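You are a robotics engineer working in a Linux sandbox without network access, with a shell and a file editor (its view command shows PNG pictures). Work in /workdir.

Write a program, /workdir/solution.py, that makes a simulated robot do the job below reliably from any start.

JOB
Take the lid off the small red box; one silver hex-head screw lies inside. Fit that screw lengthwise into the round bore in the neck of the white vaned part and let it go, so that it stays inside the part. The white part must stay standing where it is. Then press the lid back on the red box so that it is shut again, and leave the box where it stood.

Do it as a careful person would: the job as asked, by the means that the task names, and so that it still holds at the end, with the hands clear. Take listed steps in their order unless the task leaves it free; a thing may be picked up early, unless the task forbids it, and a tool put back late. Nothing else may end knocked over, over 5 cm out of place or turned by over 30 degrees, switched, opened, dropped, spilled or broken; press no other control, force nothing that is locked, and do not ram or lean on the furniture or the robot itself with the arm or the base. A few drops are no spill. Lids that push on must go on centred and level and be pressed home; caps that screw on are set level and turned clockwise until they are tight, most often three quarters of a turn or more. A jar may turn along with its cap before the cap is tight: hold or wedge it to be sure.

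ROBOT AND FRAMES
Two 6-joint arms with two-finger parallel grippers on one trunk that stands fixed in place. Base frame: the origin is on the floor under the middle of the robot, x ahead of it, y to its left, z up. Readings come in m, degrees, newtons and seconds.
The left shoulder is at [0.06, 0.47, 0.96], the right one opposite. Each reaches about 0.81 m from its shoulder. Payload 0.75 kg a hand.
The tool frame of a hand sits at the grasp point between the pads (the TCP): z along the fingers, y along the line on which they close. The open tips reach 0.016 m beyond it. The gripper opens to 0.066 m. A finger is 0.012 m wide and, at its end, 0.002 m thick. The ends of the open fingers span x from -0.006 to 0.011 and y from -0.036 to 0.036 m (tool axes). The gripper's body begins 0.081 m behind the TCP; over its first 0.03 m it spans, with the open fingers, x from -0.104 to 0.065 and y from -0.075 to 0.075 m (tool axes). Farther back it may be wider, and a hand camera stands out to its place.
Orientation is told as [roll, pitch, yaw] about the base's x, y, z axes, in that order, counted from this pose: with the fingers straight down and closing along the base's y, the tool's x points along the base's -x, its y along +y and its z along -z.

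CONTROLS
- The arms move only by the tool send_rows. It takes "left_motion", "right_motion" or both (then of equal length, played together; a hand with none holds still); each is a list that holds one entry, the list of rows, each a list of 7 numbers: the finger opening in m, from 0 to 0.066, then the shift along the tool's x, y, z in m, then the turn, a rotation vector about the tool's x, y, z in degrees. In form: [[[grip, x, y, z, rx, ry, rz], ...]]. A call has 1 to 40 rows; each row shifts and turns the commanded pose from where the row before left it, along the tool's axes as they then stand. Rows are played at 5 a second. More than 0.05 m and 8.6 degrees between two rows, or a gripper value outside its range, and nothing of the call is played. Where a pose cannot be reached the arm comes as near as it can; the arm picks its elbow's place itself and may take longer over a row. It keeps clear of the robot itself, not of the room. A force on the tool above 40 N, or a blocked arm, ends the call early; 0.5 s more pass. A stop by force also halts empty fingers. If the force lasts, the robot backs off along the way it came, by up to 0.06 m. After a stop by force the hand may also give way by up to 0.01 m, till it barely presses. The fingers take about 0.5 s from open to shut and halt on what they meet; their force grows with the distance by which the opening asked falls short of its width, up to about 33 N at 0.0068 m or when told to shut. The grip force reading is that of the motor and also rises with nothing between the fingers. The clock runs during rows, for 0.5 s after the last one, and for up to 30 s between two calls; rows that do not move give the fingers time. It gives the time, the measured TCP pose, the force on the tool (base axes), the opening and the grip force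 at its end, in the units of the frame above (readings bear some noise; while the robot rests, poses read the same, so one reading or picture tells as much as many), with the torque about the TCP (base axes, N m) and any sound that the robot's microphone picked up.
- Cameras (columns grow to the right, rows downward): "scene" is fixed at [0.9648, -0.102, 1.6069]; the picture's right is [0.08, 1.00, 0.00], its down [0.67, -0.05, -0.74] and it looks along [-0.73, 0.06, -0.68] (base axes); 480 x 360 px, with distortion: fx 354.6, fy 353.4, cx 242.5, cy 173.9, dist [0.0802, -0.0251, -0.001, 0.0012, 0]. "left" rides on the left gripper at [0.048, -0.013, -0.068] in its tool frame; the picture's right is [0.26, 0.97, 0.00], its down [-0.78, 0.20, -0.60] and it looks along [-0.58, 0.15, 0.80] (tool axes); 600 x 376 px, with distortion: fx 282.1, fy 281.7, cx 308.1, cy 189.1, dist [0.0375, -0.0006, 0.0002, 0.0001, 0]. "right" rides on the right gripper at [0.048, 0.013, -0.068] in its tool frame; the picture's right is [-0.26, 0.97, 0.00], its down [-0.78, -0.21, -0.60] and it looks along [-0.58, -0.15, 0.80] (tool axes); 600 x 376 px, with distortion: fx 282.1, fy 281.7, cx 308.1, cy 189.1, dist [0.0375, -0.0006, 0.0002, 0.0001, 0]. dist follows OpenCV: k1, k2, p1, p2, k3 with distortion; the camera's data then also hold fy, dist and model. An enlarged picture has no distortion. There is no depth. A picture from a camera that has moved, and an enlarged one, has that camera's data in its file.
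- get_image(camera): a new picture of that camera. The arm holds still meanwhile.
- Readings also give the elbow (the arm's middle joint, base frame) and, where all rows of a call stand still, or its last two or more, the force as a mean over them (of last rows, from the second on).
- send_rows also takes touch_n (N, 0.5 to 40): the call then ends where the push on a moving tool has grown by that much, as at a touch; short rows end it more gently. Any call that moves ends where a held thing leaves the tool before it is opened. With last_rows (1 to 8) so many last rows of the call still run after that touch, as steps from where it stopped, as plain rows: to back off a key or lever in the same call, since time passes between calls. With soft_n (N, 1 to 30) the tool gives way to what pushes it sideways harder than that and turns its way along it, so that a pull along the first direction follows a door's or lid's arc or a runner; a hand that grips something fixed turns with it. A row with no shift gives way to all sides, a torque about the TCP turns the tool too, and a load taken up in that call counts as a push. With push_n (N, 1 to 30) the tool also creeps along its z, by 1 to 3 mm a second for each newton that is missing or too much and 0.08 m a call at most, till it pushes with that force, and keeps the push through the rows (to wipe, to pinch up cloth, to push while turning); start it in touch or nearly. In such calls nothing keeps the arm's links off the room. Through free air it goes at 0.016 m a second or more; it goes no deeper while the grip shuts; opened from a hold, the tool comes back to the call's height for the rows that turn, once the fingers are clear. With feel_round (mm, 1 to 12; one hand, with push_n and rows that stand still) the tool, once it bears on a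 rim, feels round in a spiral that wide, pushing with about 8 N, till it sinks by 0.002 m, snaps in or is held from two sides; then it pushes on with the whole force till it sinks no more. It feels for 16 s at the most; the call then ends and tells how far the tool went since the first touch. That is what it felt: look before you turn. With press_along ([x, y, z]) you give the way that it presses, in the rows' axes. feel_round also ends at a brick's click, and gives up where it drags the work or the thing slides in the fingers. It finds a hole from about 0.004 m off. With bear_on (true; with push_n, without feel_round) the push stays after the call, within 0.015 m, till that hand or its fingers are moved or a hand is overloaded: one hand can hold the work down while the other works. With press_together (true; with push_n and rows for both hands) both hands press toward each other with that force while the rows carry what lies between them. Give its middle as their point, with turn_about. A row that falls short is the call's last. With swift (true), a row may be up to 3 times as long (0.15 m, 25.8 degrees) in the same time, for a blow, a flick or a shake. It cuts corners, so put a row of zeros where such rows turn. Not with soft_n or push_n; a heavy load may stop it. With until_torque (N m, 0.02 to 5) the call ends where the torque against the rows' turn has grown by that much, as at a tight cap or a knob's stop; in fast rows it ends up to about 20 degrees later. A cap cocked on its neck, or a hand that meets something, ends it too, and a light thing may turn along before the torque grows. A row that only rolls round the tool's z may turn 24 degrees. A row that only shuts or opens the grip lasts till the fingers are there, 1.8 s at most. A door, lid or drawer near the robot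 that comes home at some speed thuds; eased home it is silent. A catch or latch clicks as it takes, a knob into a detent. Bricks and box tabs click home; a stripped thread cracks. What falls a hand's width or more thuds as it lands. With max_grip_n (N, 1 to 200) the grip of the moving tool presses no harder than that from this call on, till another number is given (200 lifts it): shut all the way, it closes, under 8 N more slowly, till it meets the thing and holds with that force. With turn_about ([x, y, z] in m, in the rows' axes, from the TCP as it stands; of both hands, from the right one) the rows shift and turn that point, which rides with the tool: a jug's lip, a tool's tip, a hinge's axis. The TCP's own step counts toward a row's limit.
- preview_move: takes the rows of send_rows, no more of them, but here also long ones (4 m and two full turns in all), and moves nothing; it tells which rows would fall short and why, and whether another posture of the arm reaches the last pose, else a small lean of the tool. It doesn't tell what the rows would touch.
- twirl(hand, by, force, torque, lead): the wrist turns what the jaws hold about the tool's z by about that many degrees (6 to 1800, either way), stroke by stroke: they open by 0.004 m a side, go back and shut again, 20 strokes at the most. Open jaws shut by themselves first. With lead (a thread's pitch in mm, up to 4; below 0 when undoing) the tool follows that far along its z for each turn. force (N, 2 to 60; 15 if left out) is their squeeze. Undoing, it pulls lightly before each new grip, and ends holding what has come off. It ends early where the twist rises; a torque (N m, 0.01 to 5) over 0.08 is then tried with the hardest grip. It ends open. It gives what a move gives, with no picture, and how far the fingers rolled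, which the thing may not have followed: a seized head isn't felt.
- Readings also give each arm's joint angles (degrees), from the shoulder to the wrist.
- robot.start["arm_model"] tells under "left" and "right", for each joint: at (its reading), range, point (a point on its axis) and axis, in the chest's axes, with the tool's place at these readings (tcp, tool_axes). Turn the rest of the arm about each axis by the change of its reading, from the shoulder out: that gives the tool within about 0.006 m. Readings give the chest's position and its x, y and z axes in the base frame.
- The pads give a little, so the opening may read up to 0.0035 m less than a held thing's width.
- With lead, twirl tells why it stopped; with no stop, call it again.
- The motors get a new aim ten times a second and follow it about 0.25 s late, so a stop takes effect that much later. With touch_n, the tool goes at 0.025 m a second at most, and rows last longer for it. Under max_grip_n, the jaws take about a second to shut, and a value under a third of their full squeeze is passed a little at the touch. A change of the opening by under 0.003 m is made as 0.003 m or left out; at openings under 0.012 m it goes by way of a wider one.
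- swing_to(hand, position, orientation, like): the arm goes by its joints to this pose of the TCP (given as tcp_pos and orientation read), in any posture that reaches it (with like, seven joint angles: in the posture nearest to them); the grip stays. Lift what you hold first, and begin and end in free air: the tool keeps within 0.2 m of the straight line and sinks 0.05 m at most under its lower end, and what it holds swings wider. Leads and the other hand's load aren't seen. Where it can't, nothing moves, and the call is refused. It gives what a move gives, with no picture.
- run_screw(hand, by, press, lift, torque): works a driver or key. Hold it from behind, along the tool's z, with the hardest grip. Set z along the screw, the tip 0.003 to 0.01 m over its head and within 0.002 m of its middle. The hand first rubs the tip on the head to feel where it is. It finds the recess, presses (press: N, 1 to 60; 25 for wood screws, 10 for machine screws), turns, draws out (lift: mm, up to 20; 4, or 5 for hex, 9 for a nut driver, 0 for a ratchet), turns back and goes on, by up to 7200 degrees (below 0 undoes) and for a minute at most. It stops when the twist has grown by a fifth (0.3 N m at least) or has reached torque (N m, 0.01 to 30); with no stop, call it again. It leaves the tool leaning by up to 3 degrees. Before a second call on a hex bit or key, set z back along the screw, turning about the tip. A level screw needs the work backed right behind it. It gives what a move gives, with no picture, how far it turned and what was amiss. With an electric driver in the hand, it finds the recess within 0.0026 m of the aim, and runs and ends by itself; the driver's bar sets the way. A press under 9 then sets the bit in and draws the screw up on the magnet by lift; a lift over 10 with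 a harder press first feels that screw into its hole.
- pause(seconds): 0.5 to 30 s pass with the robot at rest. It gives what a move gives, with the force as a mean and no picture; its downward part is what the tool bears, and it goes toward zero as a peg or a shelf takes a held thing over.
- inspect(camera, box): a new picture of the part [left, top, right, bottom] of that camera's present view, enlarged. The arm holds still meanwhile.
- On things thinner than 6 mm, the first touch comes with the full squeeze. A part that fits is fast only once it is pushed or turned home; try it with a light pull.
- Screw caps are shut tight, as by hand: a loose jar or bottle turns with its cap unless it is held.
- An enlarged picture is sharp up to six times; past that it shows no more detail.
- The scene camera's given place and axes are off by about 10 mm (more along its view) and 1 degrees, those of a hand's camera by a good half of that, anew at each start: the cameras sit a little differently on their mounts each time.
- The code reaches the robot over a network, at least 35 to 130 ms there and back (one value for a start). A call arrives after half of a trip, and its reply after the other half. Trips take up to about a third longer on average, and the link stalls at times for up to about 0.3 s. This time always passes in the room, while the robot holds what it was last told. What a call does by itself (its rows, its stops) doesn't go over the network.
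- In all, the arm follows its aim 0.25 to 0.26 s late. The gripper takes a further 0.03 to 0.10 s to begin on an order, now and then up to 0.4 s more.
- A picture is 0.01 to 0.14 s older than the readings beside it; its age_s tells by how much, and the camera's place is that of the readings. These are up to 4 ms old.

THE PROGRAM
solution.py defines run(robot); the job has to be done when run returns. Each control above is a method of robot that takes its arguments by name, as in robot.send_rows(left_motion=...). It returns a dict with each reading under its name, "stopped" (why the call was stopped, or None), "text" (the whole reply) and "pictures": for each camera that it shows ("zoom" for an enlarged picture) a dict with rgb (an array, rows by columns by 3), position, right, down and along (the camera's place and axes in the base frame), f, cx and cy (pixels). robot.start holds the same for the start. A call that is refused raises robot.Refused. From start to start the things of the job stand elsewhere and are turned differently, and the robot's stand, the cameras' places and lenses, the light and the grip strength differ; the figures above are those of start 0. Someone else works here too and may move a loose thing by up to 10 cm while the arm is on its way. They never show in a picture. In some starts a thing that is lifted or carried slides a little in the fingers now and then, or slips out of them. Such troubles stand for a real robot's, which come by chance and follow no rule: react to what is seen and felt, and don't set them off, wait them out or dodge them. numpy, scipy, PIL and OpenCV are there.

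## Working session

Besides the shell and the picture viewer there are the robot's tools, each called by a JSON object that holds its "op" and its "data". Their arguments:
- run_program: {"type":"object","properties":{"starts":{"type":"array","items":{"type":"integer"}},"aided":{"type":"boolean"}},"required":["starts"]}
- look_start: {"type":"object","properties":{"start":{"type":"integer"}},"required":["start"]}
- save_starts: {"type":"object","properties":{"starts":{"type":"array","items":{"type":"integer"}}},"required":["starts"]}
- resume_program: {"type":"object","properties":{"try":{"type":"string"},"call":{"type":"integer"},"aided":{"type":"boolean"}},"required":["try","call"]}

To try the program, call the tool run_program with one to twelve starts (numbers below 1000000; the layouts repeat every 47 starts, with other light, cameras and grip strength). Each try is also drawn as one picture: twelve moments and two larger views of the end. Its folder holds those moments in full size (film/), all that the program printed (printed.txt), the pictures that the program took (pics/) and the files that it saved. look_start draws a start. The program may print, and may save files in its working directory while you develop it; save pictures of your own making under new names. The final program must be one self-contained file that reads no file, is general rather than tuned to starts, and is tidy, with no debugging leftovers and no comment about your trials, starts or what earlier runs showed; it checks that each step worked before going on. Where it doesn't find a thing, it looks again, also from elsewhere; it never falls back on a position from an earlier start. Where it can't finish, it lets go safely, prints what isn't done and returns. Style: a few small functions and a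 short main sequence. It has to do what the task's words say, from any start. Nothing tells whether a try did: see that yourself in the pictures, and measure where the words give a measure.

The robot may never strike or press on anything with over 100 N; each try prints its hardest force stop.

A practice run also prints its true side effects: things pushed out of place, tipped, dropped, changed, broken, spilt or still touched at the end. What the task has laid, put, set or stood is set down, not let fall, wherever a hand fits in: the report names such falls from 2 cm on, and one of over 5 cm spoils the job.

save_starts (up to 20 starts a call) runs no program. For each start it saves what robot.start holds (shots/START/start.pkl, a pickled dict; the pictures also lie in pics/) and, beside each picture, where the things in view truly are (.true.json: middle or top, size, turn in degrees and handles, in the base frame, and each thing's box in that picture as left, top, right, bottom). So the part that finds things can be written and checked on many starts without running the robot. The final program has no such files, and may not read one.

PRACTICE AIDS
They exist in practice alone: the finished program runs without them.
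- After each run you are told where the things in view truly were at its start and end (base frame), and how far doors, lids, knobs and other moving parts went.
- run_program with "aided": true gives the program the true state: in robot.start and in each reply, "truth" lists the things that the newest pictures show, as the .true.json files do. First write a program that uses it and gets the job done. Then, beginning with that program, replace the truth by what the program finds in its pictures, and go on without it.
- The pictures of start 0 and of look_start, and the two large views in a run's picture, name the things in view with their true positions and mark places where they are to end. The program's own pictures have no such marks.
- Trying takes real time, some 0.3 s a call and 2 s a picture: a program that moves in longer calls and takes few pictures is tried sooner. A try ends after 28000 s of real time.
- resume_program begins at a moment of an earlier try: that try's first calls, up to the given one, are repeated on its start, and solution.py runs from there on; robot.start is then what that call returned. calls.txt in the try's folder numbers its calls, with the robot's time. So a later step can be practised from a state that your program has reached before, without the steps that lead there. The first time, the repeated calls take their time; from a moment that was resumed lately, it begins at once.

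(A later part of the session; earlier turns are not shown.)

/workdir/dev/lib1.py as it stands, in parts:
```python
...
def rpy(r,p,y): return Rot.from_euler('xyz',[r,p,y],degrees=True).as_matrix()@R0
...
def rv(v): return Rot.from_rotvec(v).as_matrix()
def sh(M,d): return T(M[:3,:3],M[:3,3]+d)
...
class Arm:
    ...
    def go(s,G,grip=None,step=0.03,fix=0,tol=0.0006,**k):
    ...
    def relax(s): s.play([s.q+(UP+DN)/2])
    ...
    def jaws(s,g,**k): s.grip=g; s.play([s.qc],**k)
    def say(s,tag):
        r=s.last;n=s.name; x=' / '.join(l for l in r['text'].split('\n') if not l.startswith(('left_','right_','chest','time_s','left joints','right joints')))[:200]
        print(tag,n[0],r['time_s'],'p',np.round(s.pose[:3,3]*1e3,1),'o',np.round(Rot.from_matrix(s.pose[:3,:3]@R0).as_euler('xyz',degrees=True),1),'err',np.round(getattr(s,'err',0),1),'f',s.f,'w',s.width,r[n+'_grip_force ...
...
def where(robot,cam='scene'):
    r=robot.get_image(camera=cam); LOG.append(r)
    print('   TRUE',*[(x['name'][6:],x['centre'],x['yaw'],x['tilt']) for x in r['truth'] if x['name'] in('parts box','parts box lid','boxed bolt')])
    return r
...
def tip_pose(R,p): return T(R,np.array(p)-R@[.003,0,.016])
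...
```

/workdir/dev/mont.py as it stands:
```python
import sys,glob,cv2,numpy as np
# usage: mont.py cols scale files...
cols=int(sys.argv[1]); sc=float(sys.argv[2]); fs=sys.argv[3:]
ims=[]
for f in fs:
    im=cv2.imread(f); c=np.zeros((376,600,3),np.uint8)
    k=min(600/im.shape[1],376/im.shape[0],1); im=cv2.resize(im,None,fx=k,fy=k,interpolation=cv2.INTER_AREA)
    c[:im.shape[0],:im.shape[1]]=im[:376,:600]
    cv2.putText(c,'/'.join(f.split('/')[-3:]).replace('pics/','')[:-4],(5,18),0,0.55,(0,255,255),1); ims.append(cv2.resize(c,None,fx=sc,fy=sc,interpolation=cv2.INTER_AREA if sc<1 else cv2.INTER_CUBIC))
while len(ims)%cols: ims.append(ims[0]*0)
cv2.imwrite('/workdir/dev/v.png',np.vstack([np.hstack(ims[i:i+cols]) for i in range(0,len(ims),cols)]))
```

```bash
cd /workdir; cat dev/vis.py; cat dev/kin.py; cat dev/a3.py; cat dev/a4.py
```

```text
import numpy as np, cv2
from scipy.spatial.transform import Rotation as Rot
from scipy.optimize import least_squares
from scipy.ndimage import map_coordinates
def T(R=np.eye(3),p=(0,0,0)):
    M=np.eye(4); M[:3,:3]=R; M[:3,3]=p; return M
def expm(x): return T(Rot.from_rotvec(x[3:6]).as_matrix(),x[:3])
def logm(M): return np.r_[M[:3,3],Rot.from_matrix(M[:3,:3]).as_rotvec()]
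def ap(M,P): return np.asarray(P)@M[:3,:3].T+M[:3,3]
inv=np.linalg.inv
class Pic:
    def __init__(s,d):
        s.rgb=d['rgb']; s.f=d['f']; s.K=np.array([[d['f'],0,d['cx']],[0,d.get('fy',d['f']),d['cy']],[0,0,1.]]); s.dist=np.array(d.get('dist',np.zeros(5)),float)
        s.T=T(Rot.from_matrix(np.array([d['right'],d['down'],d['along']]).T).as_matrix(),d['position'])
    def norm(s,uv): return cv2.undistortPoints(np.asarray(uv,float).reshape(-1,1,2),s.K,s.dist).reshape(-1,2)
    def proj(s,Pc): return cv2.projectPoints(np.asarray(Pc,float).reshape(-1,3),np.zeros(3),np.zeros(3),s.K,s.dist)[0].reshape(-1,2)
def redness(rgb):
    im=cv2.GaussianBlur(rgb.astype(np.float32),(0,0),0.7)
    grey=(im.max(2)<1.7*im.min(2))&(im[...,1]>25)
    gain=np.median(im[grey]/im[grey][:,1:2],axis=0) if grey.sum()>500 else np.ones(3)
    im=im/gain.astype(np.float32)
    red=im[...,0]-im[...,1]
    mask=(red>0.36*im[...,0])&(red>14)&(im[...,0]>1.15*im[...,2])
    return red,cv2.morphologyEx(mask.astype(np.uint8),cv2.MORPH_OPEN,np.ones((3,3),np.uint8))
def red_outline(pic):
    red,mask=redness(pic.rgb)
    cs,_=cv2.findContours(mask,cv2.RETR_EXTERNAL,cv2.CHAIN_APPROX_NONE)
    c=max(cs,key=cv2.contourArea)[:,0].astype(float)
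    t=np.roll(c,-3,0)-np.roll(c,3,0); n=np.c_[-t[:,1],t[:,0]]; n/=np.linalg.norm(n,axis=1)[:,None]+1e-9
    h,w=red.shape; ok=(c[:,0]>4)&(c[:,1]>4)&(c[:,0]<w-5)&(c[:,1]<h-5); c,n=c[ok][::2],n[ok][::2]
    s=np.arange(-3,3.01,0.25); P=c[:,None]+n[:,None]*s[None,:,None]
    v=map_coordinates(red,[P[...,1],P[...,0]],order=1)
    fr=np.clip((v-v[:,-1:])/(v[:,:1]-v[:,-1:]+1e-6),0,1).mean(1)
    return c+n*(fr*6.25-3.125)[:,None],n
def slab(a,b,r,z,n=4):
    t=np.linspace(0,np.pi/2,n) if r>0 else np.zeros(1)
    q=np.c_[a-r+r*np.cos(t),b-r+r*np.sin(t)]
    q=np.vstack([q*s for s in([1,1],[-1,1],[-1,-1],[1,-1])]); return np.c_[q,np.full(len(q),z)]
def sdist(pts,parts,M):
    out=[]
    for P in parts:
        Q=ap(M,P); q=Q[:,:2]/np.maximum(Q[:,2:],0.005)
        h=q[cv2.convexHull(q.astype(np.float32),returnPoints=False)[:,0]]
        e=np.roll(h,-1,0)-h; n=np.c_[e[:,1],-e[:,0]]; n/=np.linalg.norm(n,axis=1)[:,None]+1e-12
        out.append((pts@n.T-(h*n).sum(1)).max(1))
    return np.min(out,0)
def model(g):
    # frame: origin on the table under the middle, x = short axis, y = long axis
    a,b,r,da,th,rl,hl,hh,rb=g
    body=np.vstack([slab(b-da-rb*.6,a-da-rb*.6,r,0.0),slab(b-da,a-da,r,rb),slab(b,a,r,0.045)])
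    lid=np.vstack([slab(.0395,.057,rl,.045),slab(.0395,.057,rl,.045+th)])
    hand=np.vstack([slab(.005,hl,0,.047),slab(.005,hl,.002,hh-.001),slab(.004,hl-.001,.002,hh)])
    return [body,lid,hand]
def fit(pic,pts,parts,M,scales=(20,6,2,0.8)):
    for sc in scales:
        r=least_squares(lambda x:sdist(pts,parts,M@expm(x*[1,1,1,10,10,10]*1e-3))*pic.f,np.zeros(6),loss='cauchy',f_scale=sc,diff_step=None,x_scale=1,max_nfev=25,jac='2-point')
        M=M@expm(r.x*[1,1,1,10,10,10]*1e-3)
    return M,r.fun
def draw(pic,parts,M,pts=None,sc=1):
    im=np.ascontiguousarray(cv2.resize(pic.rgb[:,:,::-1],None,fx=sc,fy=sc,interpolation=cv2.INTER_CUBIC))
    for P in parts:
        q=(pic.proj(ap(M,P))+.5)*sc-.5; h=cv2.convexHull((q*16).astype(np.int32)); cv2.polylines(im,[h],True,(0,255,0),1,cv2.LINE_AA,4)
    if pts is not None:
        for p in pts: cv2.circle(im,tuple(((p+.5)*sc).astype(int).tolist()),0,(255,255,0),-1)
    return im
import numpy as np
from scipy.spatial.transform import Rotation as Rot
R0=np.diag([-1.,1,-1])
def rpy(r,p,y): return Rot.from_euler('xyz',[r,p,y],degrees=True).as_matrix()@R0
def rv(v): return Rot.from_rotvec(v).as_matrix()
J=[0,1,3,4,5,6]
class Kin:
    def __init__(s,start,name):
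        m=start['arm_model'][name]; o=np.array(start['chest position'])
        s.q0=np.radians(np.array(m['at'])[J]); s.pt=np.array(m['point'])[J]+o; s.ax=np.array(m['axis'])[J]; s.ax/=np.linalg.norm(s.ax,axis=1)[:,None]
        s.tcp=np.array(m['tcp'])+o; s.R=Rot.from_matrix(np.array(m['tool_axes']).T).as_matrix(); s.lim=np.radians(np.array(m['range'])[J])
    def fk(s,q,jac=False):
        R=np.eye(3); t=np.zeros(3); P=[];A=[]
        for i in range(6):
            P.append(R@s.pt[i]+t); A.append(R@s.ax[i])
            Ri=rv(s.ax[i]*(q[i]-s.q0[i])); t=t+R@(s.pt[i]-Ri@s.pt[i]); R=R@Ri
        p=R@s.tcp+t
        if jac: 
            P=np.array(P);A=np.array(A); return p,R@s.R,np.vstack([np.cross(A,p-P).T,A.T]),P
        return p,R@s.R
    def ik(s,p,R,q):
        q=q.copy()
        for _ in range(60):
            pp,RR,Jm,_=s.fk(q,True); e=np.r_[p-pp,Rot.from_matrix(R@RR.T).as_rotvec()]
            if np.abs(e).max()<1e-6: break
            d=np.linalg.solve(Jm.T@Jm+1e-6*np.eye(6),Jm.T@e); q+=d*min(1,0.3/np.abs(d).max())
        return q
import sys; sys.path.insert(0,'dev')
from vis import *; import pickle
from scipy.sparse import lil_matrix
np.set_printoptions(precision=2,suppress=True,linewidth=200)
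R0=np.diag([-1.,1,-1])
def toolT(r,n): return T(Rot.from_euler('xyz',r[n+'_orientation'],degrees=True).as_matrix()@R0,r[n+'_tcp_pos'])
G=[]  # groups: (name, nominal cam-in-tool, [(pic,w)])
for run in ['007_start1','007_start48']:
    st,D=pickle.load(open(f'runs/{run}/data.pkl','rb'))
    for n in ['right','left']:
        G.append([n,inv(toolT(st,n))@Pic(st['pictures'][n]).T,[(Pic(d['pic']),d['r'][n+'_width']) for d in D if 'zoom' in d and d['arm']==n]])
noms={'left':[],'right':[]}
for s in range(60):
    st=pickle.load(open(f'shots/{s}/start.pkl','rb'))
    for n in ['right','left']:
        C=inv(toolT(st,n))@Pic(st['pictures'][n]).T; noms[n].append(logm(C))
        G.append([n,C,[(Pic(st['pictures'][n]),st[n+'_width'])]])
for n in noms: print(n,np.mean(noms[n],0)*1e3,np.std(noms[n],0)*1e3)
# model (mm): tip near x, tip far x, tip outer y, tip inner y, tip z, outer-edge x,y at z=-30, far-edge x,y at z=-40
def edges(m,w,s):
    xn,xf,yo,yi,zt,x1,y1,x3,y3=m*1e-3; h=w/2
    E=np.array([[[xn,h+yo,zt],[x1,h+y1,-.03]],[[xn,h+yi,zt],[xf,h+yi,zt]],[[xf,h+yi,zt],[x3,h+y3,-.04]]]); E[...,1]*=s
    return E
def lined(pic,C,E,uv):
    Q=ap(inv(C),E); l=np.cross(Q[0],Q[1]); l/=np.linalg.norm(l[:2]); return (np.c_[uv,np.ones(len(uv))]@l)*pic.f
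m0=np.array([6,-6,2,0,16,15,16,-20,2.])
H=[(0,1,-1,0,[(391,230),(130,387)]),(0,1,-1,1,[(394,230),(405,260)]),(0,1,-1,2,[(405,260),(378,560)]),(0,1,1,0,[(559,186),(838,238)]),(0,1,1,1,[(556,187),(561,228)]),(0,1,1,2,[(561,228),(715,560)]),
(0,3,-1,0,[(468,210),(280,360)]),(0,3,1,0,[(474,209),(645,277)]),
(3,1,-1,0,[(386,218),(20,337)]),(3,1,-1,1,[(390,218),(389,258)]),(3,1,-1,2,[(389,258),(258,560)]),(3,1,1,0,[(576,262),(836,426)]),(3,1,1,1,[(572,261),(555,295)]),(3,1,1,2,[(555,295),(580,560)]),
(3,2,-1,0,[(432,228),(110,370)]),(3,2,1,0,[(533,252),(760,425)]),(3,2,1,1,[(530,251),(514,286)]),(3,2,1,2,[(514,286),(518,560)])]
def f(x):
    out=[(x[:9]-m0)/[2,2,1,.5,.3,20,20,20,5],x[9:]/5]
    for g,i,s,e,uv in H:
        pic,w=G[g][2][i]; C=T(p=x[9+(g>0)*3:12+(g>0)*3]*1e-3)@G[g][1]
        out.append(lined(pic,C,edges(x[:9],w,s)[e],pic.norm(np.array(uv)/1.5)))
    return np.concatenate(out)
r=least_squares(f,np.r_[m0,np.zeros(6)],loss='soft_l1'); print(r.x,np.abs(r.fun[15:]).max()); m=r.x[:9]
def samples(m,w):
    P=[];N=[];I=[]
    for s in(-1,1):
        E=edges(m,w,s)
        for e,(t,sg) in enumerate(((np.linspace(.04,.85,16),1),(np.linspace(.2,.8,4),-1),(np.linspace(.04,.9,16),-1))):
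            for tt in t: P.append(E[e,0]+tt*(E[e,1]-E[e,0])); N.append((E[e,1]-E[e,0])*sg*s); I.append((s,e))
    return np.array(P),np.array(N),np.array(I)
def normals(pic,C,P,D):
    uv=pic.proj(ap(inv(C),P)); t=pic.proj(ap(inv(C),P+D*.01))-uv; t/=np.linalg.norm(t,axis=1)[:,None]; return uv,np.c_[t[:,1],-t[:,0]]
def coarse(g):
    n,C,L=g; grid=np.stack(np.meshgrid(*[np.arange(-14,14.1,1.)]*3),-1).reshape(-1,3)*1e-3; sc=np.zeros(len(grid))
    for pic,w in L:
        if w<0.01: continue
        lg=cv2.GaussianBlur(np.log(pic.rgb.astype(np.float32).mean(2)+10),(0,0),1.5); gy,gx=np.gradient(lg)
        P,D,_=samples(m,w); uv,nn=normals(pic,C,P,D)
        Q=ap(inv(C),P)[None]-(grid@C[:3,:3])[:,None]; q=Q[...,:2]/Q[...,2:]; q*=1+pic.dist[0]*(q**2).sum(-1,keepdims=True)
        u=np.clip(np.rint(q[...,0]*pic.K[0,0]+pic.K[0,2]),0,599).astype(int); v=np.clip(np.rint(q[...,1]*pic.K[1,1]+pic.K[1,2]),0,375).astype(int)
        sc+=np.clip(gx[v,u]*nn[:,0]+gy[v,u]*nn[:,1],-.02,.08).mean(1)
    return np.r_[grid[sc.argmax()]*1e3,0,0,0]
def cam(g,x): return T(p=x[:3]*1e-3)@g[1]@expm(np.r_[0,0,0,np.radians(x[3:])])
def measure(g,x,rad):
    out=[]
    for pic,w in g[2]:
        if w<0.01: continue
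        lg=cv2.GaussianBlur(pic.rgb.astype(np.float32).mean(2),(0,0),.8); P,D,I=samples(m,w); uv,nn=normals(pic,cam(g,x),P,D)
        s=np.arange(-rad,rad+.01,.25); Q=uv[:,None]+nn[:,None]*s[None,:,None]; v=map_coordinates(lg,[Q[...,1],Q[...,0]],order=3,mode='nearest'); d=np.gradient(v,axis=1)*4
        k=d.argmax(1); ok=(d.max(1)>4)&(k>0)&(k<len(s)-1)&(uv[:,0]>5)&(uv[:,0]<594)&(uv[:,1]<370)
        if ok.any(): out.append((pic,w,pic.norm((uv+nn*s[k][:,None])[ok]),I[ok]))
    return out
def resid(g,x,m,obs):
    C=cam(g,x); out=[x/[4,4,4,.5,.5,.5]*.5]
    for pic,w,q,I in obs:
        for s in(-1,1):
            E=edges(m,w,s)
            for e in range(3): out.append(lined(pic,C,E[e],q[(I[:,0]==s)&(I[:,1]==e)]))
    return np.concatenate(out)
X=[coarse(g) for g in G]; print(np.array(X[:4]))
for it,rad in enumerate([5,3,2,2]):
    O=[measure(g,x,rad) for g,x in zip(G,X)]
    X=[least_squares(lambda y:resid(g,y,m,o),x,loss='cauchy',f_scale=.5,max_nfev=10).x for g,x,o in zip(G,X,O)]
    inl=np.array([(np.abs(resid(g,x,m,o)[6:])<.8).sum()/(72*len(o)+1e-9) for g,x,o in zip(G,X,O)]); K=np.where(inl>.45)[0]
    ns=[len(resid(G[k],X[k],m,O[k])) for k in K]; S=lil_matrix((sum(ns),9+6*len(K))); o=0
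    for j,nn in enumerate(ns): S[o:o+nn,:9]=1; S[o:o+nn,9+6*j:15+6*j]=1; o+=nn
    r=least_squares(lambda z:np.concatenate([resid(G[k],z[9+6*j:15+6*j],z[:9],O[k]) for j,k in enumerate(K)]),np.r_[m,np.concatenate([X[k] for k in K])],jac_sparsity=S,loss='soft_l1',f_scale=.5,max_nfev=15,x_scale='jac')
    m=r.x[:9]
    for j,k in enumerate(K): X[k]=r.x[9+6*j:15+6*j]
    print(len(K),m,np.median(np.abs(r.fun)),np.mean([X[k] for k in K],0),np.std([X[k] for k in K],0))
print(np.array(X[:4]),inl[:4]); print('same starts from single start pics',X[4+2],X[4+3],X[4+96],X[4+97])
import sys; sys.path.insert(0,'dev')
from vis import *; from kin import *; import pickle
np.set_printoptions(precision=2,suppress=True,linewidth=200)
g=np.array([.055,.0375,.006,0.0,.003,.001,.022,.065,.002]); W=T(p=[.38,-.11,.78]); parts=model(g)
def toolT(r,n): return T(rpy(*r[n+'_orientation']),r[n+'_tcp_pos'])
CAL={('007_start1','right'):[4.35,-3.05,-6.1,.4,.15,.44],('007_start1','left'):[-2.68,6.25,7.2,.03,.22,-.4],('007_start48','right'):[2.93,-.27,-10.56,-.16,-.06,.06],('007_start48','left'):[3.5,-4.2,6.8,.35,.25,-.16]}
def outline(pic):
    uv,n=red_outline(pic); lum=pic.rgb[...,1].astype(float); o=uv+2.5*n; v=map_coordinates(lum,[o[:,1],o[:,0]],order=1)
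    h=cv2.convexHull(uv.astype(np.float32)); dh=np.array([cv2.pointPolygonTest(h,(float(a),float(b)),True) for a,b in uv])
    ok=v<1.45*np.median(v); return uv[ok],dh[ok]
for run in ['007_start1','007_start48']:
    st,D=pickle.load(open(f'runs/{run}/data.pkl','rb'))
    for n in ['right','left']:
        K=Kin(st,n); x=np.array(CAL[run,n]); Cn=inv(toolT(st,n))@Pic(st['pictures'][n]).T; C=T(p=x[:3]*1e-3)@Cn@expm(np.r_[0,0,0,np.radians(x[3:])])
        V=[]
        for d in D:
            if d['arm']!=n or d['pic'] is None or 'zoom' in d: continue
            pic=Pic(d['pic']); uv,dh=outline(pic); Tt=pic.T@inv(Cn); q=K.ik(Tt[:3,3],Tt[:3,:3],np.radians(np.array(d['r'][n+'_joint angles'])[J]))
            qc=K.ik(d['cp'],d['cR'],q)
            V.append((pic,pic.norm(uv),dh,q,qc))
        def camT(v,z):
            p,R,Jm,P=K.fk(v[3],True)
            dq=np.radians(z[:6]).copy()
            if len(z)>12: dq[1]+=np.radians(z[12])*(np.hypot(*(P[4]-P[1])[:2])-.5)*10; dq[2]+=np.radians(z[13])*(np.hypot(*(P[4]-P[2])[:2])-.3)*10; dq[4]+=np.radians(z[14])*np.hypot(*R[:2,2])
            if len(z)>15: dq+=z[15:21]*(v[4]-v[3])
            p,R=K.fk(v[3]+dq); return T(R,p)@C@expm(z[6:12]*[1e-3,1e-3,1e-3,.0175,.0175,.0175])
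        def f(z,hull,pc):
            return np.concatenate([sdist(v[1][v[2]<hull][::2],parts,inv(camT(v,z))@W)*v[0].f for v in V]+[z[:6]/2,z[6:12]/pc,z[12:]/2])
        z=np.zeros(12)
        for hull,sc in((2,10),(2,2),(99,.7)): z=least_squares(f,z,args=(hull,.01),loss='cauchy',f_scale=sc,max_nfev=15).x
        print(run,n,'offsets',z[:6],'med',np.median(np.abs(f(z,99,.01))))
        z=least_squares(f,np.r_[z,0,0,0],args=(99,.01),loss='cauchy',f_scale=.7,max_nfev=15).x; print('   +sag',z[:6],z[12:],np.median(np.abs(f(z,99,.01))))
        z=least_squares(f,np.r_[z,np.zeros(6)],args=(99,.2),loss='cauchy',f_scale=.7,max_nfev=15).x; print('   +cam+lag',z,np.median(np.abs(f(z,99,.2))))
        E=[]
        for v in V:
            M,res=fit(v[0],v[1],parts,inv(camT(v,z))@W,(2,.7)); e=logm(inv(W)@camT(v,z)@M); E.append(np.r_[e[:3]*1e3,np.degrees(e[3:])])
        print('   per-view box residual std',np.std(E,0))
```

```bash
cd /workdir; python3 dev/mont.py 2 1 runs/015_start1/pics/030_right.png runs/015_start1/pics/032_left.png runs/015_start1/pics/035_left.png runs/015_start1/pics/036_zoom.png; ls runs/015_start1/pics; cat runs/015_start1/calls.txt | head -60; python3 -c "
import json
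print(json.dumps(json.load(open('shots/1/pics/000_scene.true.json')),indent=0)[:3000].replace('\n',''))"
```

```text
000_left.json
000_left.png
000_right.json
000_right.png
000_scene.json
000_scene.png
014_zoom.json
014_zoom.png
016_left.json
016_left.png
018_left.json
018_left.png
020_left.json
020_left.png
024_left.json
024_left.png
028_right.json
028_right.png
030_right.json
030_right.png
032_left.json
032_left.png
035_left.json
035_left.png
036_zoom.json
036_zoom.png
037_scene.json
037_scene.png
038_zoom.json
038_zoom.png
1 8.6 s send_rows
2 9.9 s send_rows
3 11.1 s send_rows
4 13.5 s send_rows
5 14.2 s send_rows
6 15.6 s send_rows
7 16.4 s send_rows
8 17.1 s send_rows
9 17.9 s send_rows
10 19.4 s send_rows
11 19.4 s inspect
12 20.8 s send_rows
13 20.9 s get_image
14 21.8 s send_rows
15 21.9 s get_image
16 23.0 s send_rows
17 23.0 s get_image
18 24.4 s send_rows
19 25.4 s send_rows
20 25.4 s get_image
21 32.2 s send_rows
22 33.1 s send_rows
23 33.2 s get_image
24 34.4 s send_rows
25 34.4 s get_image
26 36.4 s send_rows
27 36.4 s get_image
28 37.9 s send_rows
29 38.0 s get_image
30 38.0 s inspect
31 38.1 s get_image
32 38.2 s inspect
{"time_s": 0.0,"things": [{"name": "parts box","centre": [0.38,-0.11,0.802],"size": [0.11,0.075,0.045],"yaw": -90.0,"tilt": 0,"foot_top_z": [0.78,0.825],"box": [118,256,192,300]},{"name": "calibration master","centre": [0.433,0.131,0.86],"size": [0.1,0.1,0.16],"yaw": 160.0,"tilt": 0,"foot_top_z": [0.78,0.94],"box": [253,271,320,362]},{"name": "parts box lid","centre": [0.38,-0.11,0.835],"size": [0.114,0.079,0.02],"yaw": -90.0,"tilt": 0,"foot_top_z": [0.825,0.845],"box": [114,236,193,290]},{"name": "wing nut","centre": [0.32,0.24,0.79],"size": [0.038,0.012,0.019],"yaw": -90.0,"tilt": 0,"foot_top_z": [0.78,0.799],"box": [350,287,372,300]},{"name":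 "swirler casting","centre": [0.56,-0.135,0.86],"size": [0.1,0.1,0.16],"yaw": 170.0,"tilt": 0,"foot_top_z": [0.78,0.94],"box": [47,305,130,364]},{"name": "swirler casting","centre": [0.57,0.005,0.86],"size": [0.1,0.1,0.16],"yaw": -170.0,"tilt": 0,"foot_top_z": [0.78,0.94],"box": [145,338,205,362]}]}
```

View /workdir/dev/v.png

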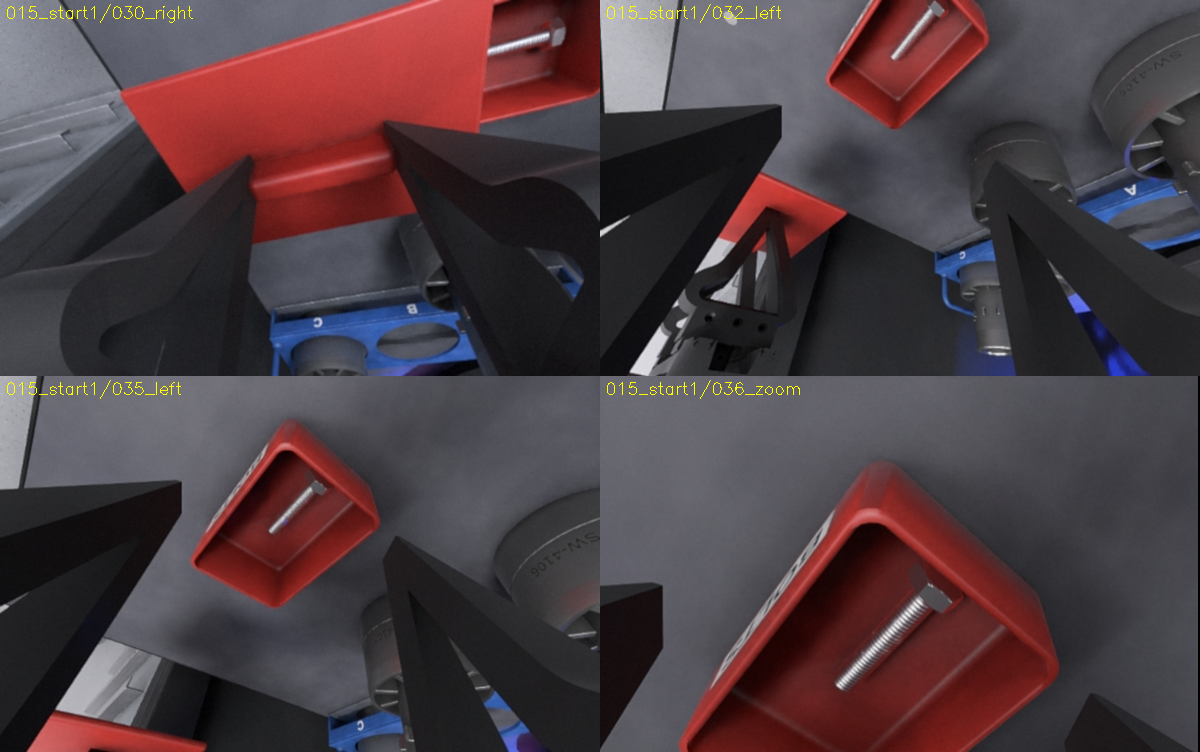

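View /workdir/runs/015_start1/film.png

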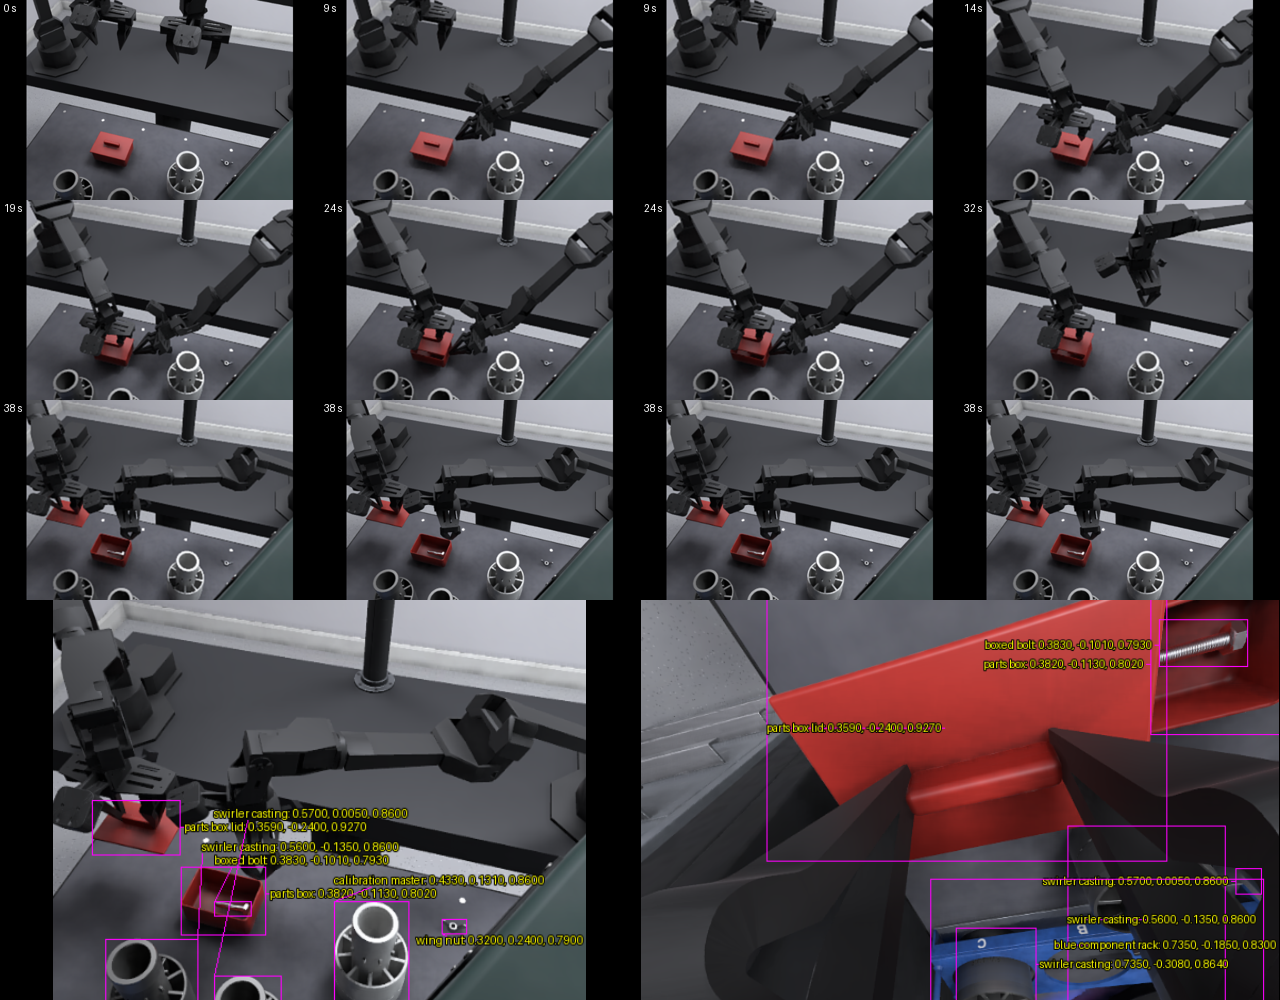

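```bash
cd /workdir; cat > dev/lay.py <<'E'
import json,glob,numpy as np,pickle
def things(s):
    out={}
    for f in glob.glob(f'/workdir/shots/{s}/pics/*.true.json'):
        for t in json.load(open(f))['things']: out[(t['name'],tuple(t['centre']))]=t
    return list(out.values())
if __name__=='__main__':
  rows=[]
  for s in range(47):
    th=things(s)+(things(s+47) if s+47<60 else [])
    g=lambda n:sorted({tuple(t['centre'][:2]) for t in th if t['name']==n})
    b=g('parts box'); w=g('calibration master'); c=[x for x in g('swirler casting') if x[0]<.72]
    d=lambda p,sg:round(float(np.hypot(p[0]-.06,p[1]-.47*sg)),2)
    rows.append((b[0][1] if b else 9,s,b,w,c,[(d(p[0],1),d(p[0],-1)) for p in (b,w) if p]))
  for r in sorted(rows): print(*r[1:])
E
python3 dev/lay.py; python3 -c "
import pickle
m=pickle.load(open('/workdir/shots/1/start.pkl','rb'))['arm_model']
for k in m: print(k,m[k])"; grep -i bolt runs/015_start1/printed.txt | tail -3
```

```text
3 [(0.48, -0.289)] [(0.512, 0.006)] [(0.66, -0.185)] [(0.87, 0.46), (0.65, 0.66)]
7 [(0.43, -0.253)] [(0.48, -0.02)] [(0.61, -0.185)] [(0.81, 0.43), (0.65, 0.62)]
25 [(0.38, -0.237)] [(0.409, -0.034)] [(0.56, -0.135)] [(0.78, 0.4), (0.61, 0.56)]
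33 [(0.43, -0.234)] [(0.375, -0.003)] [] [(0.8, 0.44), (0.57, 0.56)]
42 [(0.43, -0.223)] [(0.438, -0.062)] [] [(0.79, 0.44), (0.65, 0.56)]
45 [(0.43, -0.22)] [(0.398, 0.034)] [] [(0.78, 0.45), (0.55, 0.61)]
22 [(0.43, -0.214)] [(0.481, 0.093)] [(0.61, -0.135)] [(0.78, 0.45), (0.57, 0.7)]
43 [(0.43, -0.172)] [(0.403, -0.046)] [(0.62, 0.005)] [(0.74, 0.48), (0.62, 0.55)]
19 [(0.43, -0.167)] [(0.476, 0.05)] [] [(0.74, 0.48), (0.59, 0.67)]
12 [(0.48, -0.15)] [(0.442, 0.026)] [] [(0.75, 0.53), (0.59, 0.63)]
34 [(0.43, -0.141)] [(0.469, 0.104)] [(0.61, -0.135), (0.62, 0.005)] [(0.71, 0.5), (0.55, 0.7)]
13 [(0.43, -0.134)] [(0.496, 0.136)] [(0.61, -0.135), (0.62, 0.005)] [(0.71, 0.5), (0.55, 0.75)]
35 [(0.43, -0.133)] [(0.513, 0.076)] [(0.61, -0.185)] [(0.71, 0.5), (0.6, 0.71)]
39 [(0.38, -0.125)] [(0.325, 0.11)] [(0.56, -0.135), (0.57, 0.005)] [(0.68, 0.47), (0.45, 0.64)]
26 [(0.43, -0.123)] [(0.461, 0.049)] [(0.61, -0.085), (0.62, 0.055)] [(0.7, 0.51), (0.58, 0.66)]
1 [(0.38, -0.11)] [(0.433, 0.131)] [(0.56, -0.135), (0.57, 0.005)] [(0.66, 0.48), (0.5, 0.71)]
36 [(0.48, -0.106)] [(0.467, 0.152)] [] [(0.71, 0.56), (0.52, 0.74)]
11 [(0.43, -0.105)] [(0.378, 0.124)] [(0.61, -0.135)] [(0.68, 0.52), (0.47, 0.67)]
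44 [(0.38, -0.102)] [(0.385, 0.061)] [(0.56, -0.085), (0.57, 0.055)] [(0.66, 0.49), (0.52, 0.62)]
8 [(0.42, -0.1)] [(0.499, 0.147)] [] [(0.67, 0.52), (0.55, 0.76)]
46 [(0.414, -0.1)] [(0.422, 0.069)] [(0.56, -0.185), (0.57, -0.045)] [(0.67, 0.51), (0.54, 0.65)]
9 [(0.48, -0.099)] [(0.503, 0.1)] [] [(0.71, 0.56), (0.58, 0.72)]
20 [(0.38, -0.098)] [(0.377, 0.101)] [(0.56, -0.135), (0.57, 0.005)] [(0.65, 0.49), (0.49, 0.65)]
30 [(0.43, -0.097)] [(0.475, 0.125)] [] [(0.68, 0.53), (0.54, 0.73)]
15 [(0.43, -0.094)] [(0.446, 0.051)] [(0.62, 0.055)] [(0.67, 0.53), (0.57, 0.65)]
17 [(0.43, -0.092)] [(0.332, 0.146)] [(0.61, -0.085), (0.62, 0.055)] [(0.67, 0.53), (0.42, 0.67)]
32 [(0.38, -0.087)] [(0.333, 0.167)] [(0.56, -0.085), (0.57, 0.055)] [(0.64, 0.5), (0.41, 0.69)]
37 [(0.43, -0.082)] [(0.446, 0.108)] [(0.62, 0.055)] [(0.66, 0.54), (0.53, 0.7)]
40 [(0.48, -0.065)] [(0.404, 0.184)] [] [(0.68, 0.58), (0.45, 0.74)]
4 [(0.43, -0.064)] [(0.486, 0.24)] [(0.61, -0.085), (0.62, 0.055)] [(0.65, 0.55), (0.48, 0.83)]
16 [(0.43, -0.062)] [(0.537, 0.125)] [(0.61, -0.185), (0.62, -0.045)] [(0.65, 0.55), (0.59, 0.76)]
21 [(0.41, -0.05)] [(0.477, 0.222)] [(0.56, -0.135), (0.57, 0.005)] [(0.63, 0.55), (0.49, 0.81)]
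23 [(0.448, -0.05)] [(0.475, 0.225)] [] [(0.65, 0.57), (0.48, 0.81)]
27 [(0.545, -0.05)] [(0.43, 0.162)] [] [(0.71, 0.64), (0.48, 0.73)]
29 [(0.431, -0.05)] [(0.519, 0.121)] [] [(0.64, 0.56), (0.58, 0.75)]
6 [(0.43, -0.024)] [(0.465, 0.121)] [(0.62, -0.095)] [(0.62, 0.58), (0.53, 0.72)]
14 [(0.43, -0.016)] [(0.494, 0.152)] [(0.61, -0.185), (0.62, -0.045)] [(0.61, 0.59), (0.54, 0.76)]
24 [(0.43, -0.004)] [(0.42, 0.24)] [(0.61, -0.135), (0.62, 0.005)] [(0.6, 0.6), (0.43, 0.8)]
10 [(0.372, 0.0)] [(0.457, 0.15)] [(0.61, -0.085), (0.62, 0.055)] [(0.56, 0.56), (0.51, 0.74)]
31 [(0.48, 0.027)] [(0.46, 0.187)] [] [(0.61, 0.65), (0.49, 0.77)]
28 [(0.43, 0.035)] [(0.49, 0.269)] [(0.61, -0.135), (0.62, 0.005)] [(0.57, 0.63), (0.47, 0.85)]
41 [(0.43, 0.052)] [(0.353, 0.188)] [] [(0.56, 0.64), (0.41, 0.72)]
18 [(0.43, 0.057)] [(0.422, 0.201)] [(0.61, -0.185), (0.62, -0.045)] [(0.55, 0.64), (0.45, 0.76)]
0 [(0.43, 0.073)] [(0.367, 0.327)] [(0.61, -0.085), (0.62, 0.055)] [(0.54, 0.66), (0.34, 0.85)]
38 [(0.38, 0.081)] [(0.435, 0.383)] [] [(0.5, 0.64), (0.38, 0.93)]
2 [(0.43, 0.11)] [(0.466, 0.252)] [] [(0.52, 0.69), (0.46, 0.83)]
5 [(0.43, 0.116)] [(0.376, 0.307)] [] [(0.51, 0.69), (0.36, 0.84)]
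left {'at': [60.14, 17.38, 0.0, 53.75, 0.03, 109.65, 60.03], 'range': [[-175.0, 175.0], [-104.0, 70.0], [0.0, 0.0], [2.0, 178.0], [-175.0, 175.0], [-105.0, 126.0], [-175.0, 175.0]], 'point': [[0.06, 0.47, -0.0481], [0.06, 0.47, 0.0], [0.06, 0.47, 0.0], [0.1329, 0.343, 0.2685], [0.2271, 0.1788, 0.3332], [0.2742, 0.0968, 0.3655], [0.2735, 0.098, 0.2608]], 'axis': [[0.0, 0.0, -1.0], [0.8673, 0.4978, 0.0], [0.0, 0.0, 0.0], [0.8673, 0.4978, 0.0], [-0.4711, 0.8207, -0.3234], [0.8674, 0.4977, -0.0004], [0.0072, -0.0117, 0.9999]], 'slides': [False, False, False, False, False, False, False], 'tcp': [0.2729, 0.0991, 0.1658], 'tool_axes': [[-1.0, 0.0013, 0.0065], [0.0014, 0.9999, 0.0117], [-0.0064, 0.0117, -0.9999]]}
right {'at': [59.59, 8.35, 0.0, 66.6, 0.1, 105.73, 59.47], 'range': [[-175.0, 175.0], [-104.0, 70.0], [0.0, 0.0], [2.0, 178.0], [-175.0, 175.0], [-105.0, 126.0], [-175.0, 175.0]], 'point': [[0.06, -0.47, -0.0481], [0.06, -0.47, 0.0], [0.06, -0.47, 0.0], [0.1119, -0.3816, 0.2882], [0.2096, -0.2151, 0.3401], [0.2585, -0.1318, 0.3661], [0.2578, -0.1328, 0.2614]], 'axis': [[0.0, 0.0, 1.0], [-0.8624, 0.5063, 0.0], [0.0, 0.0, 0.0], [-0.8624, 0.5063, 0.0], [0.4889, 0.8328, 0.2597], [-0.8626, 0.5058, 0.0018], [-0.0074, -0.0092, -0.9999]], 'slides': [False, False, False, False, False, False, False], 'tcp': [0.2571, -0.1336, 0.1664], 'tool_axes': [[-1.0, -0.0017, 0.0066], [-0.0018, 1.0, -0.0092], [-0.0066, -0.0092, -0.9999]]}
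[{'name': 'boxed bolt', 'centre': [0.383, -0.101, 0.793], 'size': [0.058, 0.02, 0.017], 'yaw': -90.0, 'tilt': 0, 'foot_top_z': [0.784, 0.801]}]
[{'name': 'boxed bolt', 'centre': [0.383, -0.101, 0.793], 'size': [0.058, 0.02, 0.017], 'yaw': -90.0, 'tilt': 0, 'foot_top_z': [0.784, 0.801]}]
   TRUE ('box', [0.382, -0.113, 0.802], -90.0, 0) ('bolt', [0.383, -0.101, 0.793], -90.0, 0) ('box lid', [0.359, -0.24, 0.927], -90.0, 0)
```

```bash
cd /workdir; cat > dev/e12.py <<'E'
def run(robot):
    a=Arm(robot,'right',[.68,.68,-.32,-2.25,0,0])
    c=np.array([.38,-.11,.78])
    for lean,dz in ((25,.036),(35,.032),(15,.036)):
        R=rv([0,np.radians(-lean),0])@rpy(0,0,90)
        A=c+[-.0375,0,dz]; B=c+[.005,0,.065]; w=-(B-A)@R[:,1]
        G=tip_pose(R,A-R[:,1]*w/2); print('w',w)
        a.go(sh(G,-.04*R[:,2]),grip=.066,fix=1)
        a.go(G,step=.01,fix=2); a.say('at'); a.relax(); where(robot,'right')
        for g in (w+.004,w-.002,w-.008,w-.015):
            a.jaws(g); a.say('shut %.3f'%g); where(robot,'right')
            if 'pop' in a.last['text']: break
        p='pop' in a.last['text']
        robot.inspect(camera='scene',box=[100,210,220,300])
        a.jaws(.066); a.go(sh(G,-.04*R[:,2])); where(robot,'right')
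        if p: break
E
cat dev/lib1.py dev/e12.py > solution.py
```

```text
(no output)
```

{"op": "run_program", "data": {"starts": [1], "aided": true}}

```text
start 1: the program ran to its end; ended at 46 s after 57 calls; force stops 0; side effects: none; picture: runs/016_start1/film.png
truly, at the start (base frame, m): parts box middle [0.38, -0.11, 0.802], turned -90.0 degrees; calibration master middle [0.433, 0.131, 0.86], turned 160.0 degrees; parts box lid middle [0.38, -0.11, 0.835], turned -90.0 degrees; wing nut middle [0.32, 0.24, 0.79], turned -90.0 degrees; swirler casting middle [0.56, -0.135, 0.86], turned 170.0 degrees; swirler casting middle [0.57, 0.005, 0.86], turned -170.0 degrees
truly, at the end (base frame, m): parts box middle [0.381, -0.108, 0.802], turned -90.0 degrees; calibration master middle [0.433, 0.131, 0.86], turned 160.0 degrees; parts box lid middle [0.381, -0.108, 0.835], turned -90.0 degrees; swirler casting middle [0.56, -0.135, 0.86], turned 170.0 degrees; swirler casting middle [0.57, 0.005, 0.86], turned -170.0 degrees; wing nut middle [0.32, 0.24, 0.79], turned -90.0 degrees; blue component rack middle [0.735, -0.185, 0.83], turned -90.0 degrees; swirler casting middle [0.735, -0.308, 0.864], turned 180.0 degrees
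 [1.3 3.2 0.2] w 0.0479 24.2 
   TRUE ('box', [0.379, -0.109, 0.804], -90.0, 2) ('box lid', [0.378, -0.109, 0.836], -90.0, 2)
   TRUE ('box', [0.379, -0.109, 0.802], -90.0, 0) ('box lid', [0.379, -0.109, 0.835], -90.0, 0)
w 0.05374198428186661
at r 27.0 p [ 356.  -105.2  842.2] o [-35.   -0.2  89.7] err [ 0.7  1.8  1.7  0.2  0.  -0.3] f [ 1.1 -3.9 -7.4] w 0.066 0.1 
   TRUE ('box', [0.379, -0.109, 0.802], -90.0, 0) ('box lid', [0.379, -0.109, 0.835], -90.0, 0)
shut 0.058 r 29.0 p [ 356.3 -105.2  842.9] o [-35.   -0.   89.7] err 0 f [-1.7 -4.9 -1.9] w 0.0581 0.1 
   TRUE ('box', [0.379, -0.109, 0.802], -90.0, 0) ('box lid', [0.379, -0.109, 0.835], -90.0, 0)
shut 0.052 r 29.9 p [ 356.  -105.   842.7] o [-34.9  -0.2  89.6] err 0 f [-0.8 -0.5 -2.6] w 0.052 0.1 
   TRUE ('box', [0.383, -0.109, 0.802], -90.0, 0) ('box lid', [0.383, -0.109, 0.835], -90.0, 0)
shut 0.046 r 30.7 p [ 355.9 -105.   843.1] o [-34.8  -0.1  89.6] err 0 f [-1.5 -5.1 -3.3] w 0.0462 0.3 
   TRUE ('box', [0.383, -0.109, 0.802], -90.0, 0) ('box lid', [0.383, -0.109, 0.835], -90.0, 0)
shut 0.039 r 31.7 p [ 356.7 -103.9  844.6] o [-35.2  -0.1  89.7] err 0 f [ 0.3 -0.9 -1.1] w 0.0384 0.1 
   TRUE ('box', [0.387, -0.108, 0.802], -90.0, 0) ('box lid', [0.387, -0.108, 0.835], -90.0, 0)
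   TRUE ('box', [0.387, -0.108, 0.802], -90.0, 0) ('box lid', [0.387, -0.108, 0.835], -90.0, 0)
w 0.04855759992525846
at r 39.0 p [ 362.2 -107.6  837.3] o [-15.1   0.3  90. ] err [ 0.4 -0.6 -0.4 -0.3 -0.1  0. ] f [ 8.9 10.  -5.7] w 0.066 0.1 
   TRUE ('box', [0.387, -0.108, 0.802], -90.0, 0) ('box lid', [0.387, -0.108, 0.835], -90.0, 0)
shut 0.053 r 40.7 p [ 362.1 -108.   837. ] o [-15.    0.4  90. ] err 0 f [-1.6 -4.  -2.2] w 0.053 0.0 
   TRUE ('box', [0.379, -0.108, 0.802], -91.0, 0) ('box lid', [0.379, -0.108, 0.835], -91.0, 0)
shut 0.047 r 41.8 p [ 362.2 -107.9  837.2] o [-15.    0.4  90.1] err 0 f [-1.6 -4.4 -2.1] w 0.0473 0.7 
   TRUE ('box', [0.381, -0.108, 0.802], -91.0, 0) ('box lid', [0.381, -0.108, 0.835], -91.0, 0)
shut 0.041 r 42.8 p [ 362.1 -107.9  837.3] o [-15.1   0.4  90. ] err 0 f [-2.4 -4.2  0. ] w 0.0459 24.7 
   TRUE ('box', [0.381, -0.108, 0.803], -90.0, 0) ('box lid', [0.381, -0.108, 0.835], -90.0, 0)
shut 0.034 r 43.6 p [ 362.1 -107.8  837.4] o [-15.1   0.4  90.1] err 0 f [-2.1 -3.2 -0.8] w 0.0459 25.0 
   TRUE ('box', [0.381, -0.108, 0.803], -90.0, 0) ('box lid', [0.381, -0.108, 0.836], -90.0, 0)
   TRUE ('box', [0.381, -0.108, 0.802], -90.0, 0) ('box lid', [0.381, -0.108, 0.835], -90.0, 0)
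```

```bash
cd /workdir; head -20 runs/016_start1/printed.txt; ls runs/016_start1/pics/*.png | tr '\n' ' '; python3 dev/mont.py 3 0.8 $(ls runs/016_start1/pics/*zoom.png) $(ls runs/016_start1/pics/*right.png | sed -n '6p;12p;18p')
```

```text
w 0.05077401053953786
at r 7.5 p [ 357.6 -108.3  840.4] o [-24.8   0.6  89.9] err [-1.2 -1.3 -0.8 -0.6  0.2 -0.1] f [ 4.9  5.6 -5.4] w 0.066 0.2 
   TRUE ('box', [0.38, -0.11, 0.802], -90.0, 0) ('box lid', [0.38, -0.11, 0.835], -90.0, 0)
shut 0.055 r 9.2 p [ 357.  -108.   840.5] o [-24.8   0.6  90.1] err 0 f [-2.2 -3.7 -2.4] w 0.0551 0.1 
   TRUE ('box', [0.38, -0.11, 0.802], -90.0, 0) ('box lid', [0.38, -0.11, 0.835], -90.0, 0)
shut 0.049 r 10.2 p [ 357.3 -108.   840.8] o [-24.9   0.5  90. ] err 0 f [ 1.  -0.3 -1.3] w 0.05 2.6 
   TRUE ('box', [0.378, -0.11, 0.803], -90.0, 0) ('box lid', [0.378, -0.11, 0.835], -90.0, 0)
shut 0.043 r 15.9 p [ 357.1 -107.6  841.3] o [-24.7   0.5  90.1] err 0 f [-1.7 -2.8 -2.2] w 0.049 14.5 
   TRUE ('box', [0.379, -0.109, 0.803], -90.0, 1) ('box lid', [0.378, -0.109, 0.836], -90.0, 1)
shut 0.036 r 19.9 p [ 357.3 -107.   842.2] o [-24.9   0.4  90.1] err 0 f [1.3 3.2 0.2] w 0.0479 24.2 
   TRUE ('box', [0.379, -0.109, 0.804], -90.0, 2) ('box lid', [0.378, -0.109, 0.836], -90.0, 2)
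   TRUE ('box', [0.379, -0.109, 0.802], -90.0, 0) ('box lid', [0.379, -0.109, 0.835], -90.0, 0)
w 0.05374198428186661
at r 27.0 p [ 356.  -105.2  842.2] o [-35.   -0.2  89.7] err [ 0.7  1.8  1.7  0.2  0.  -0.3] f [ 1.1 -3.9 -7.4] w 0.066 0.1 
   TRUE ('box', [0.379, -0.109, 0.802], -90.0, 0) ('box lid', [0.379, -0.109, 0.835], -90.0, 0)
shut 0.058 r 29.0 p [ 356.3 -105.2  842.9] o [-35.   -0.   89.7] err 0 f [-1.7 -4.9 -1.9] w 0.0581 0.1 
   TRUE ('box', [0.379, -0.109, 0.802], -90.0, 0) ('box lid', [0.379, -0.109, 0.835], -90.0, 0)
shut 0.052 r 29.9 p [ 356.  -105.   842.7] o [-34.9  -0.2  89.6] err 0 f [-0.8 -0.5 -2.6] w 0.052 0.1 
   TRUE ('box', [0.383, -0.109, 0.802], -90.0, 0) ('box lid', [0.383, -0.109, 0.835], -90.0, 0)
shut 0.046 r 30.7 p [ 355.9 -105.   843.1] o [-34.8  -0.1  89.6] err 0 f [-1.5 -5.1 -3.3] w 0.0462 0.3 
runs/016_start1/pics/000_left.png runs/016_start1/pics/000_right.png runs/016_start1/pics/000_scene.png runs/016_start1/pics/008_right.png runs/016_start1/pics/010_right.png runs/016_start1/pics/012_right.png runs/016_start1/pics/015_right.png runs/016_start1/pics/017_right.png runs/016_start1/pics/018_zoom.png runs/016_start1/pics/022_right.png runs/016_start1/pics/030_right.png runs/016_start1/pics/032_right.png runs/016_start1/pics/034_right.png runs/016_start1/pics/036_right.png runs/016_start1/pics/039_right.png runs/016_start1/pics/040_zoom.png runs/016_start1/pics/043_right.png runs/016_start1/pics/051_right.png runs/016_start1/pics/053_right.png runs/016_start1/pics/055_right.png runs/016_start1/pics/058_right.png runs/016_start1/pics/060_right.png runs/016_start1/pics/061_zoom.png runs/016_start1/pics/064_right.png 
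```

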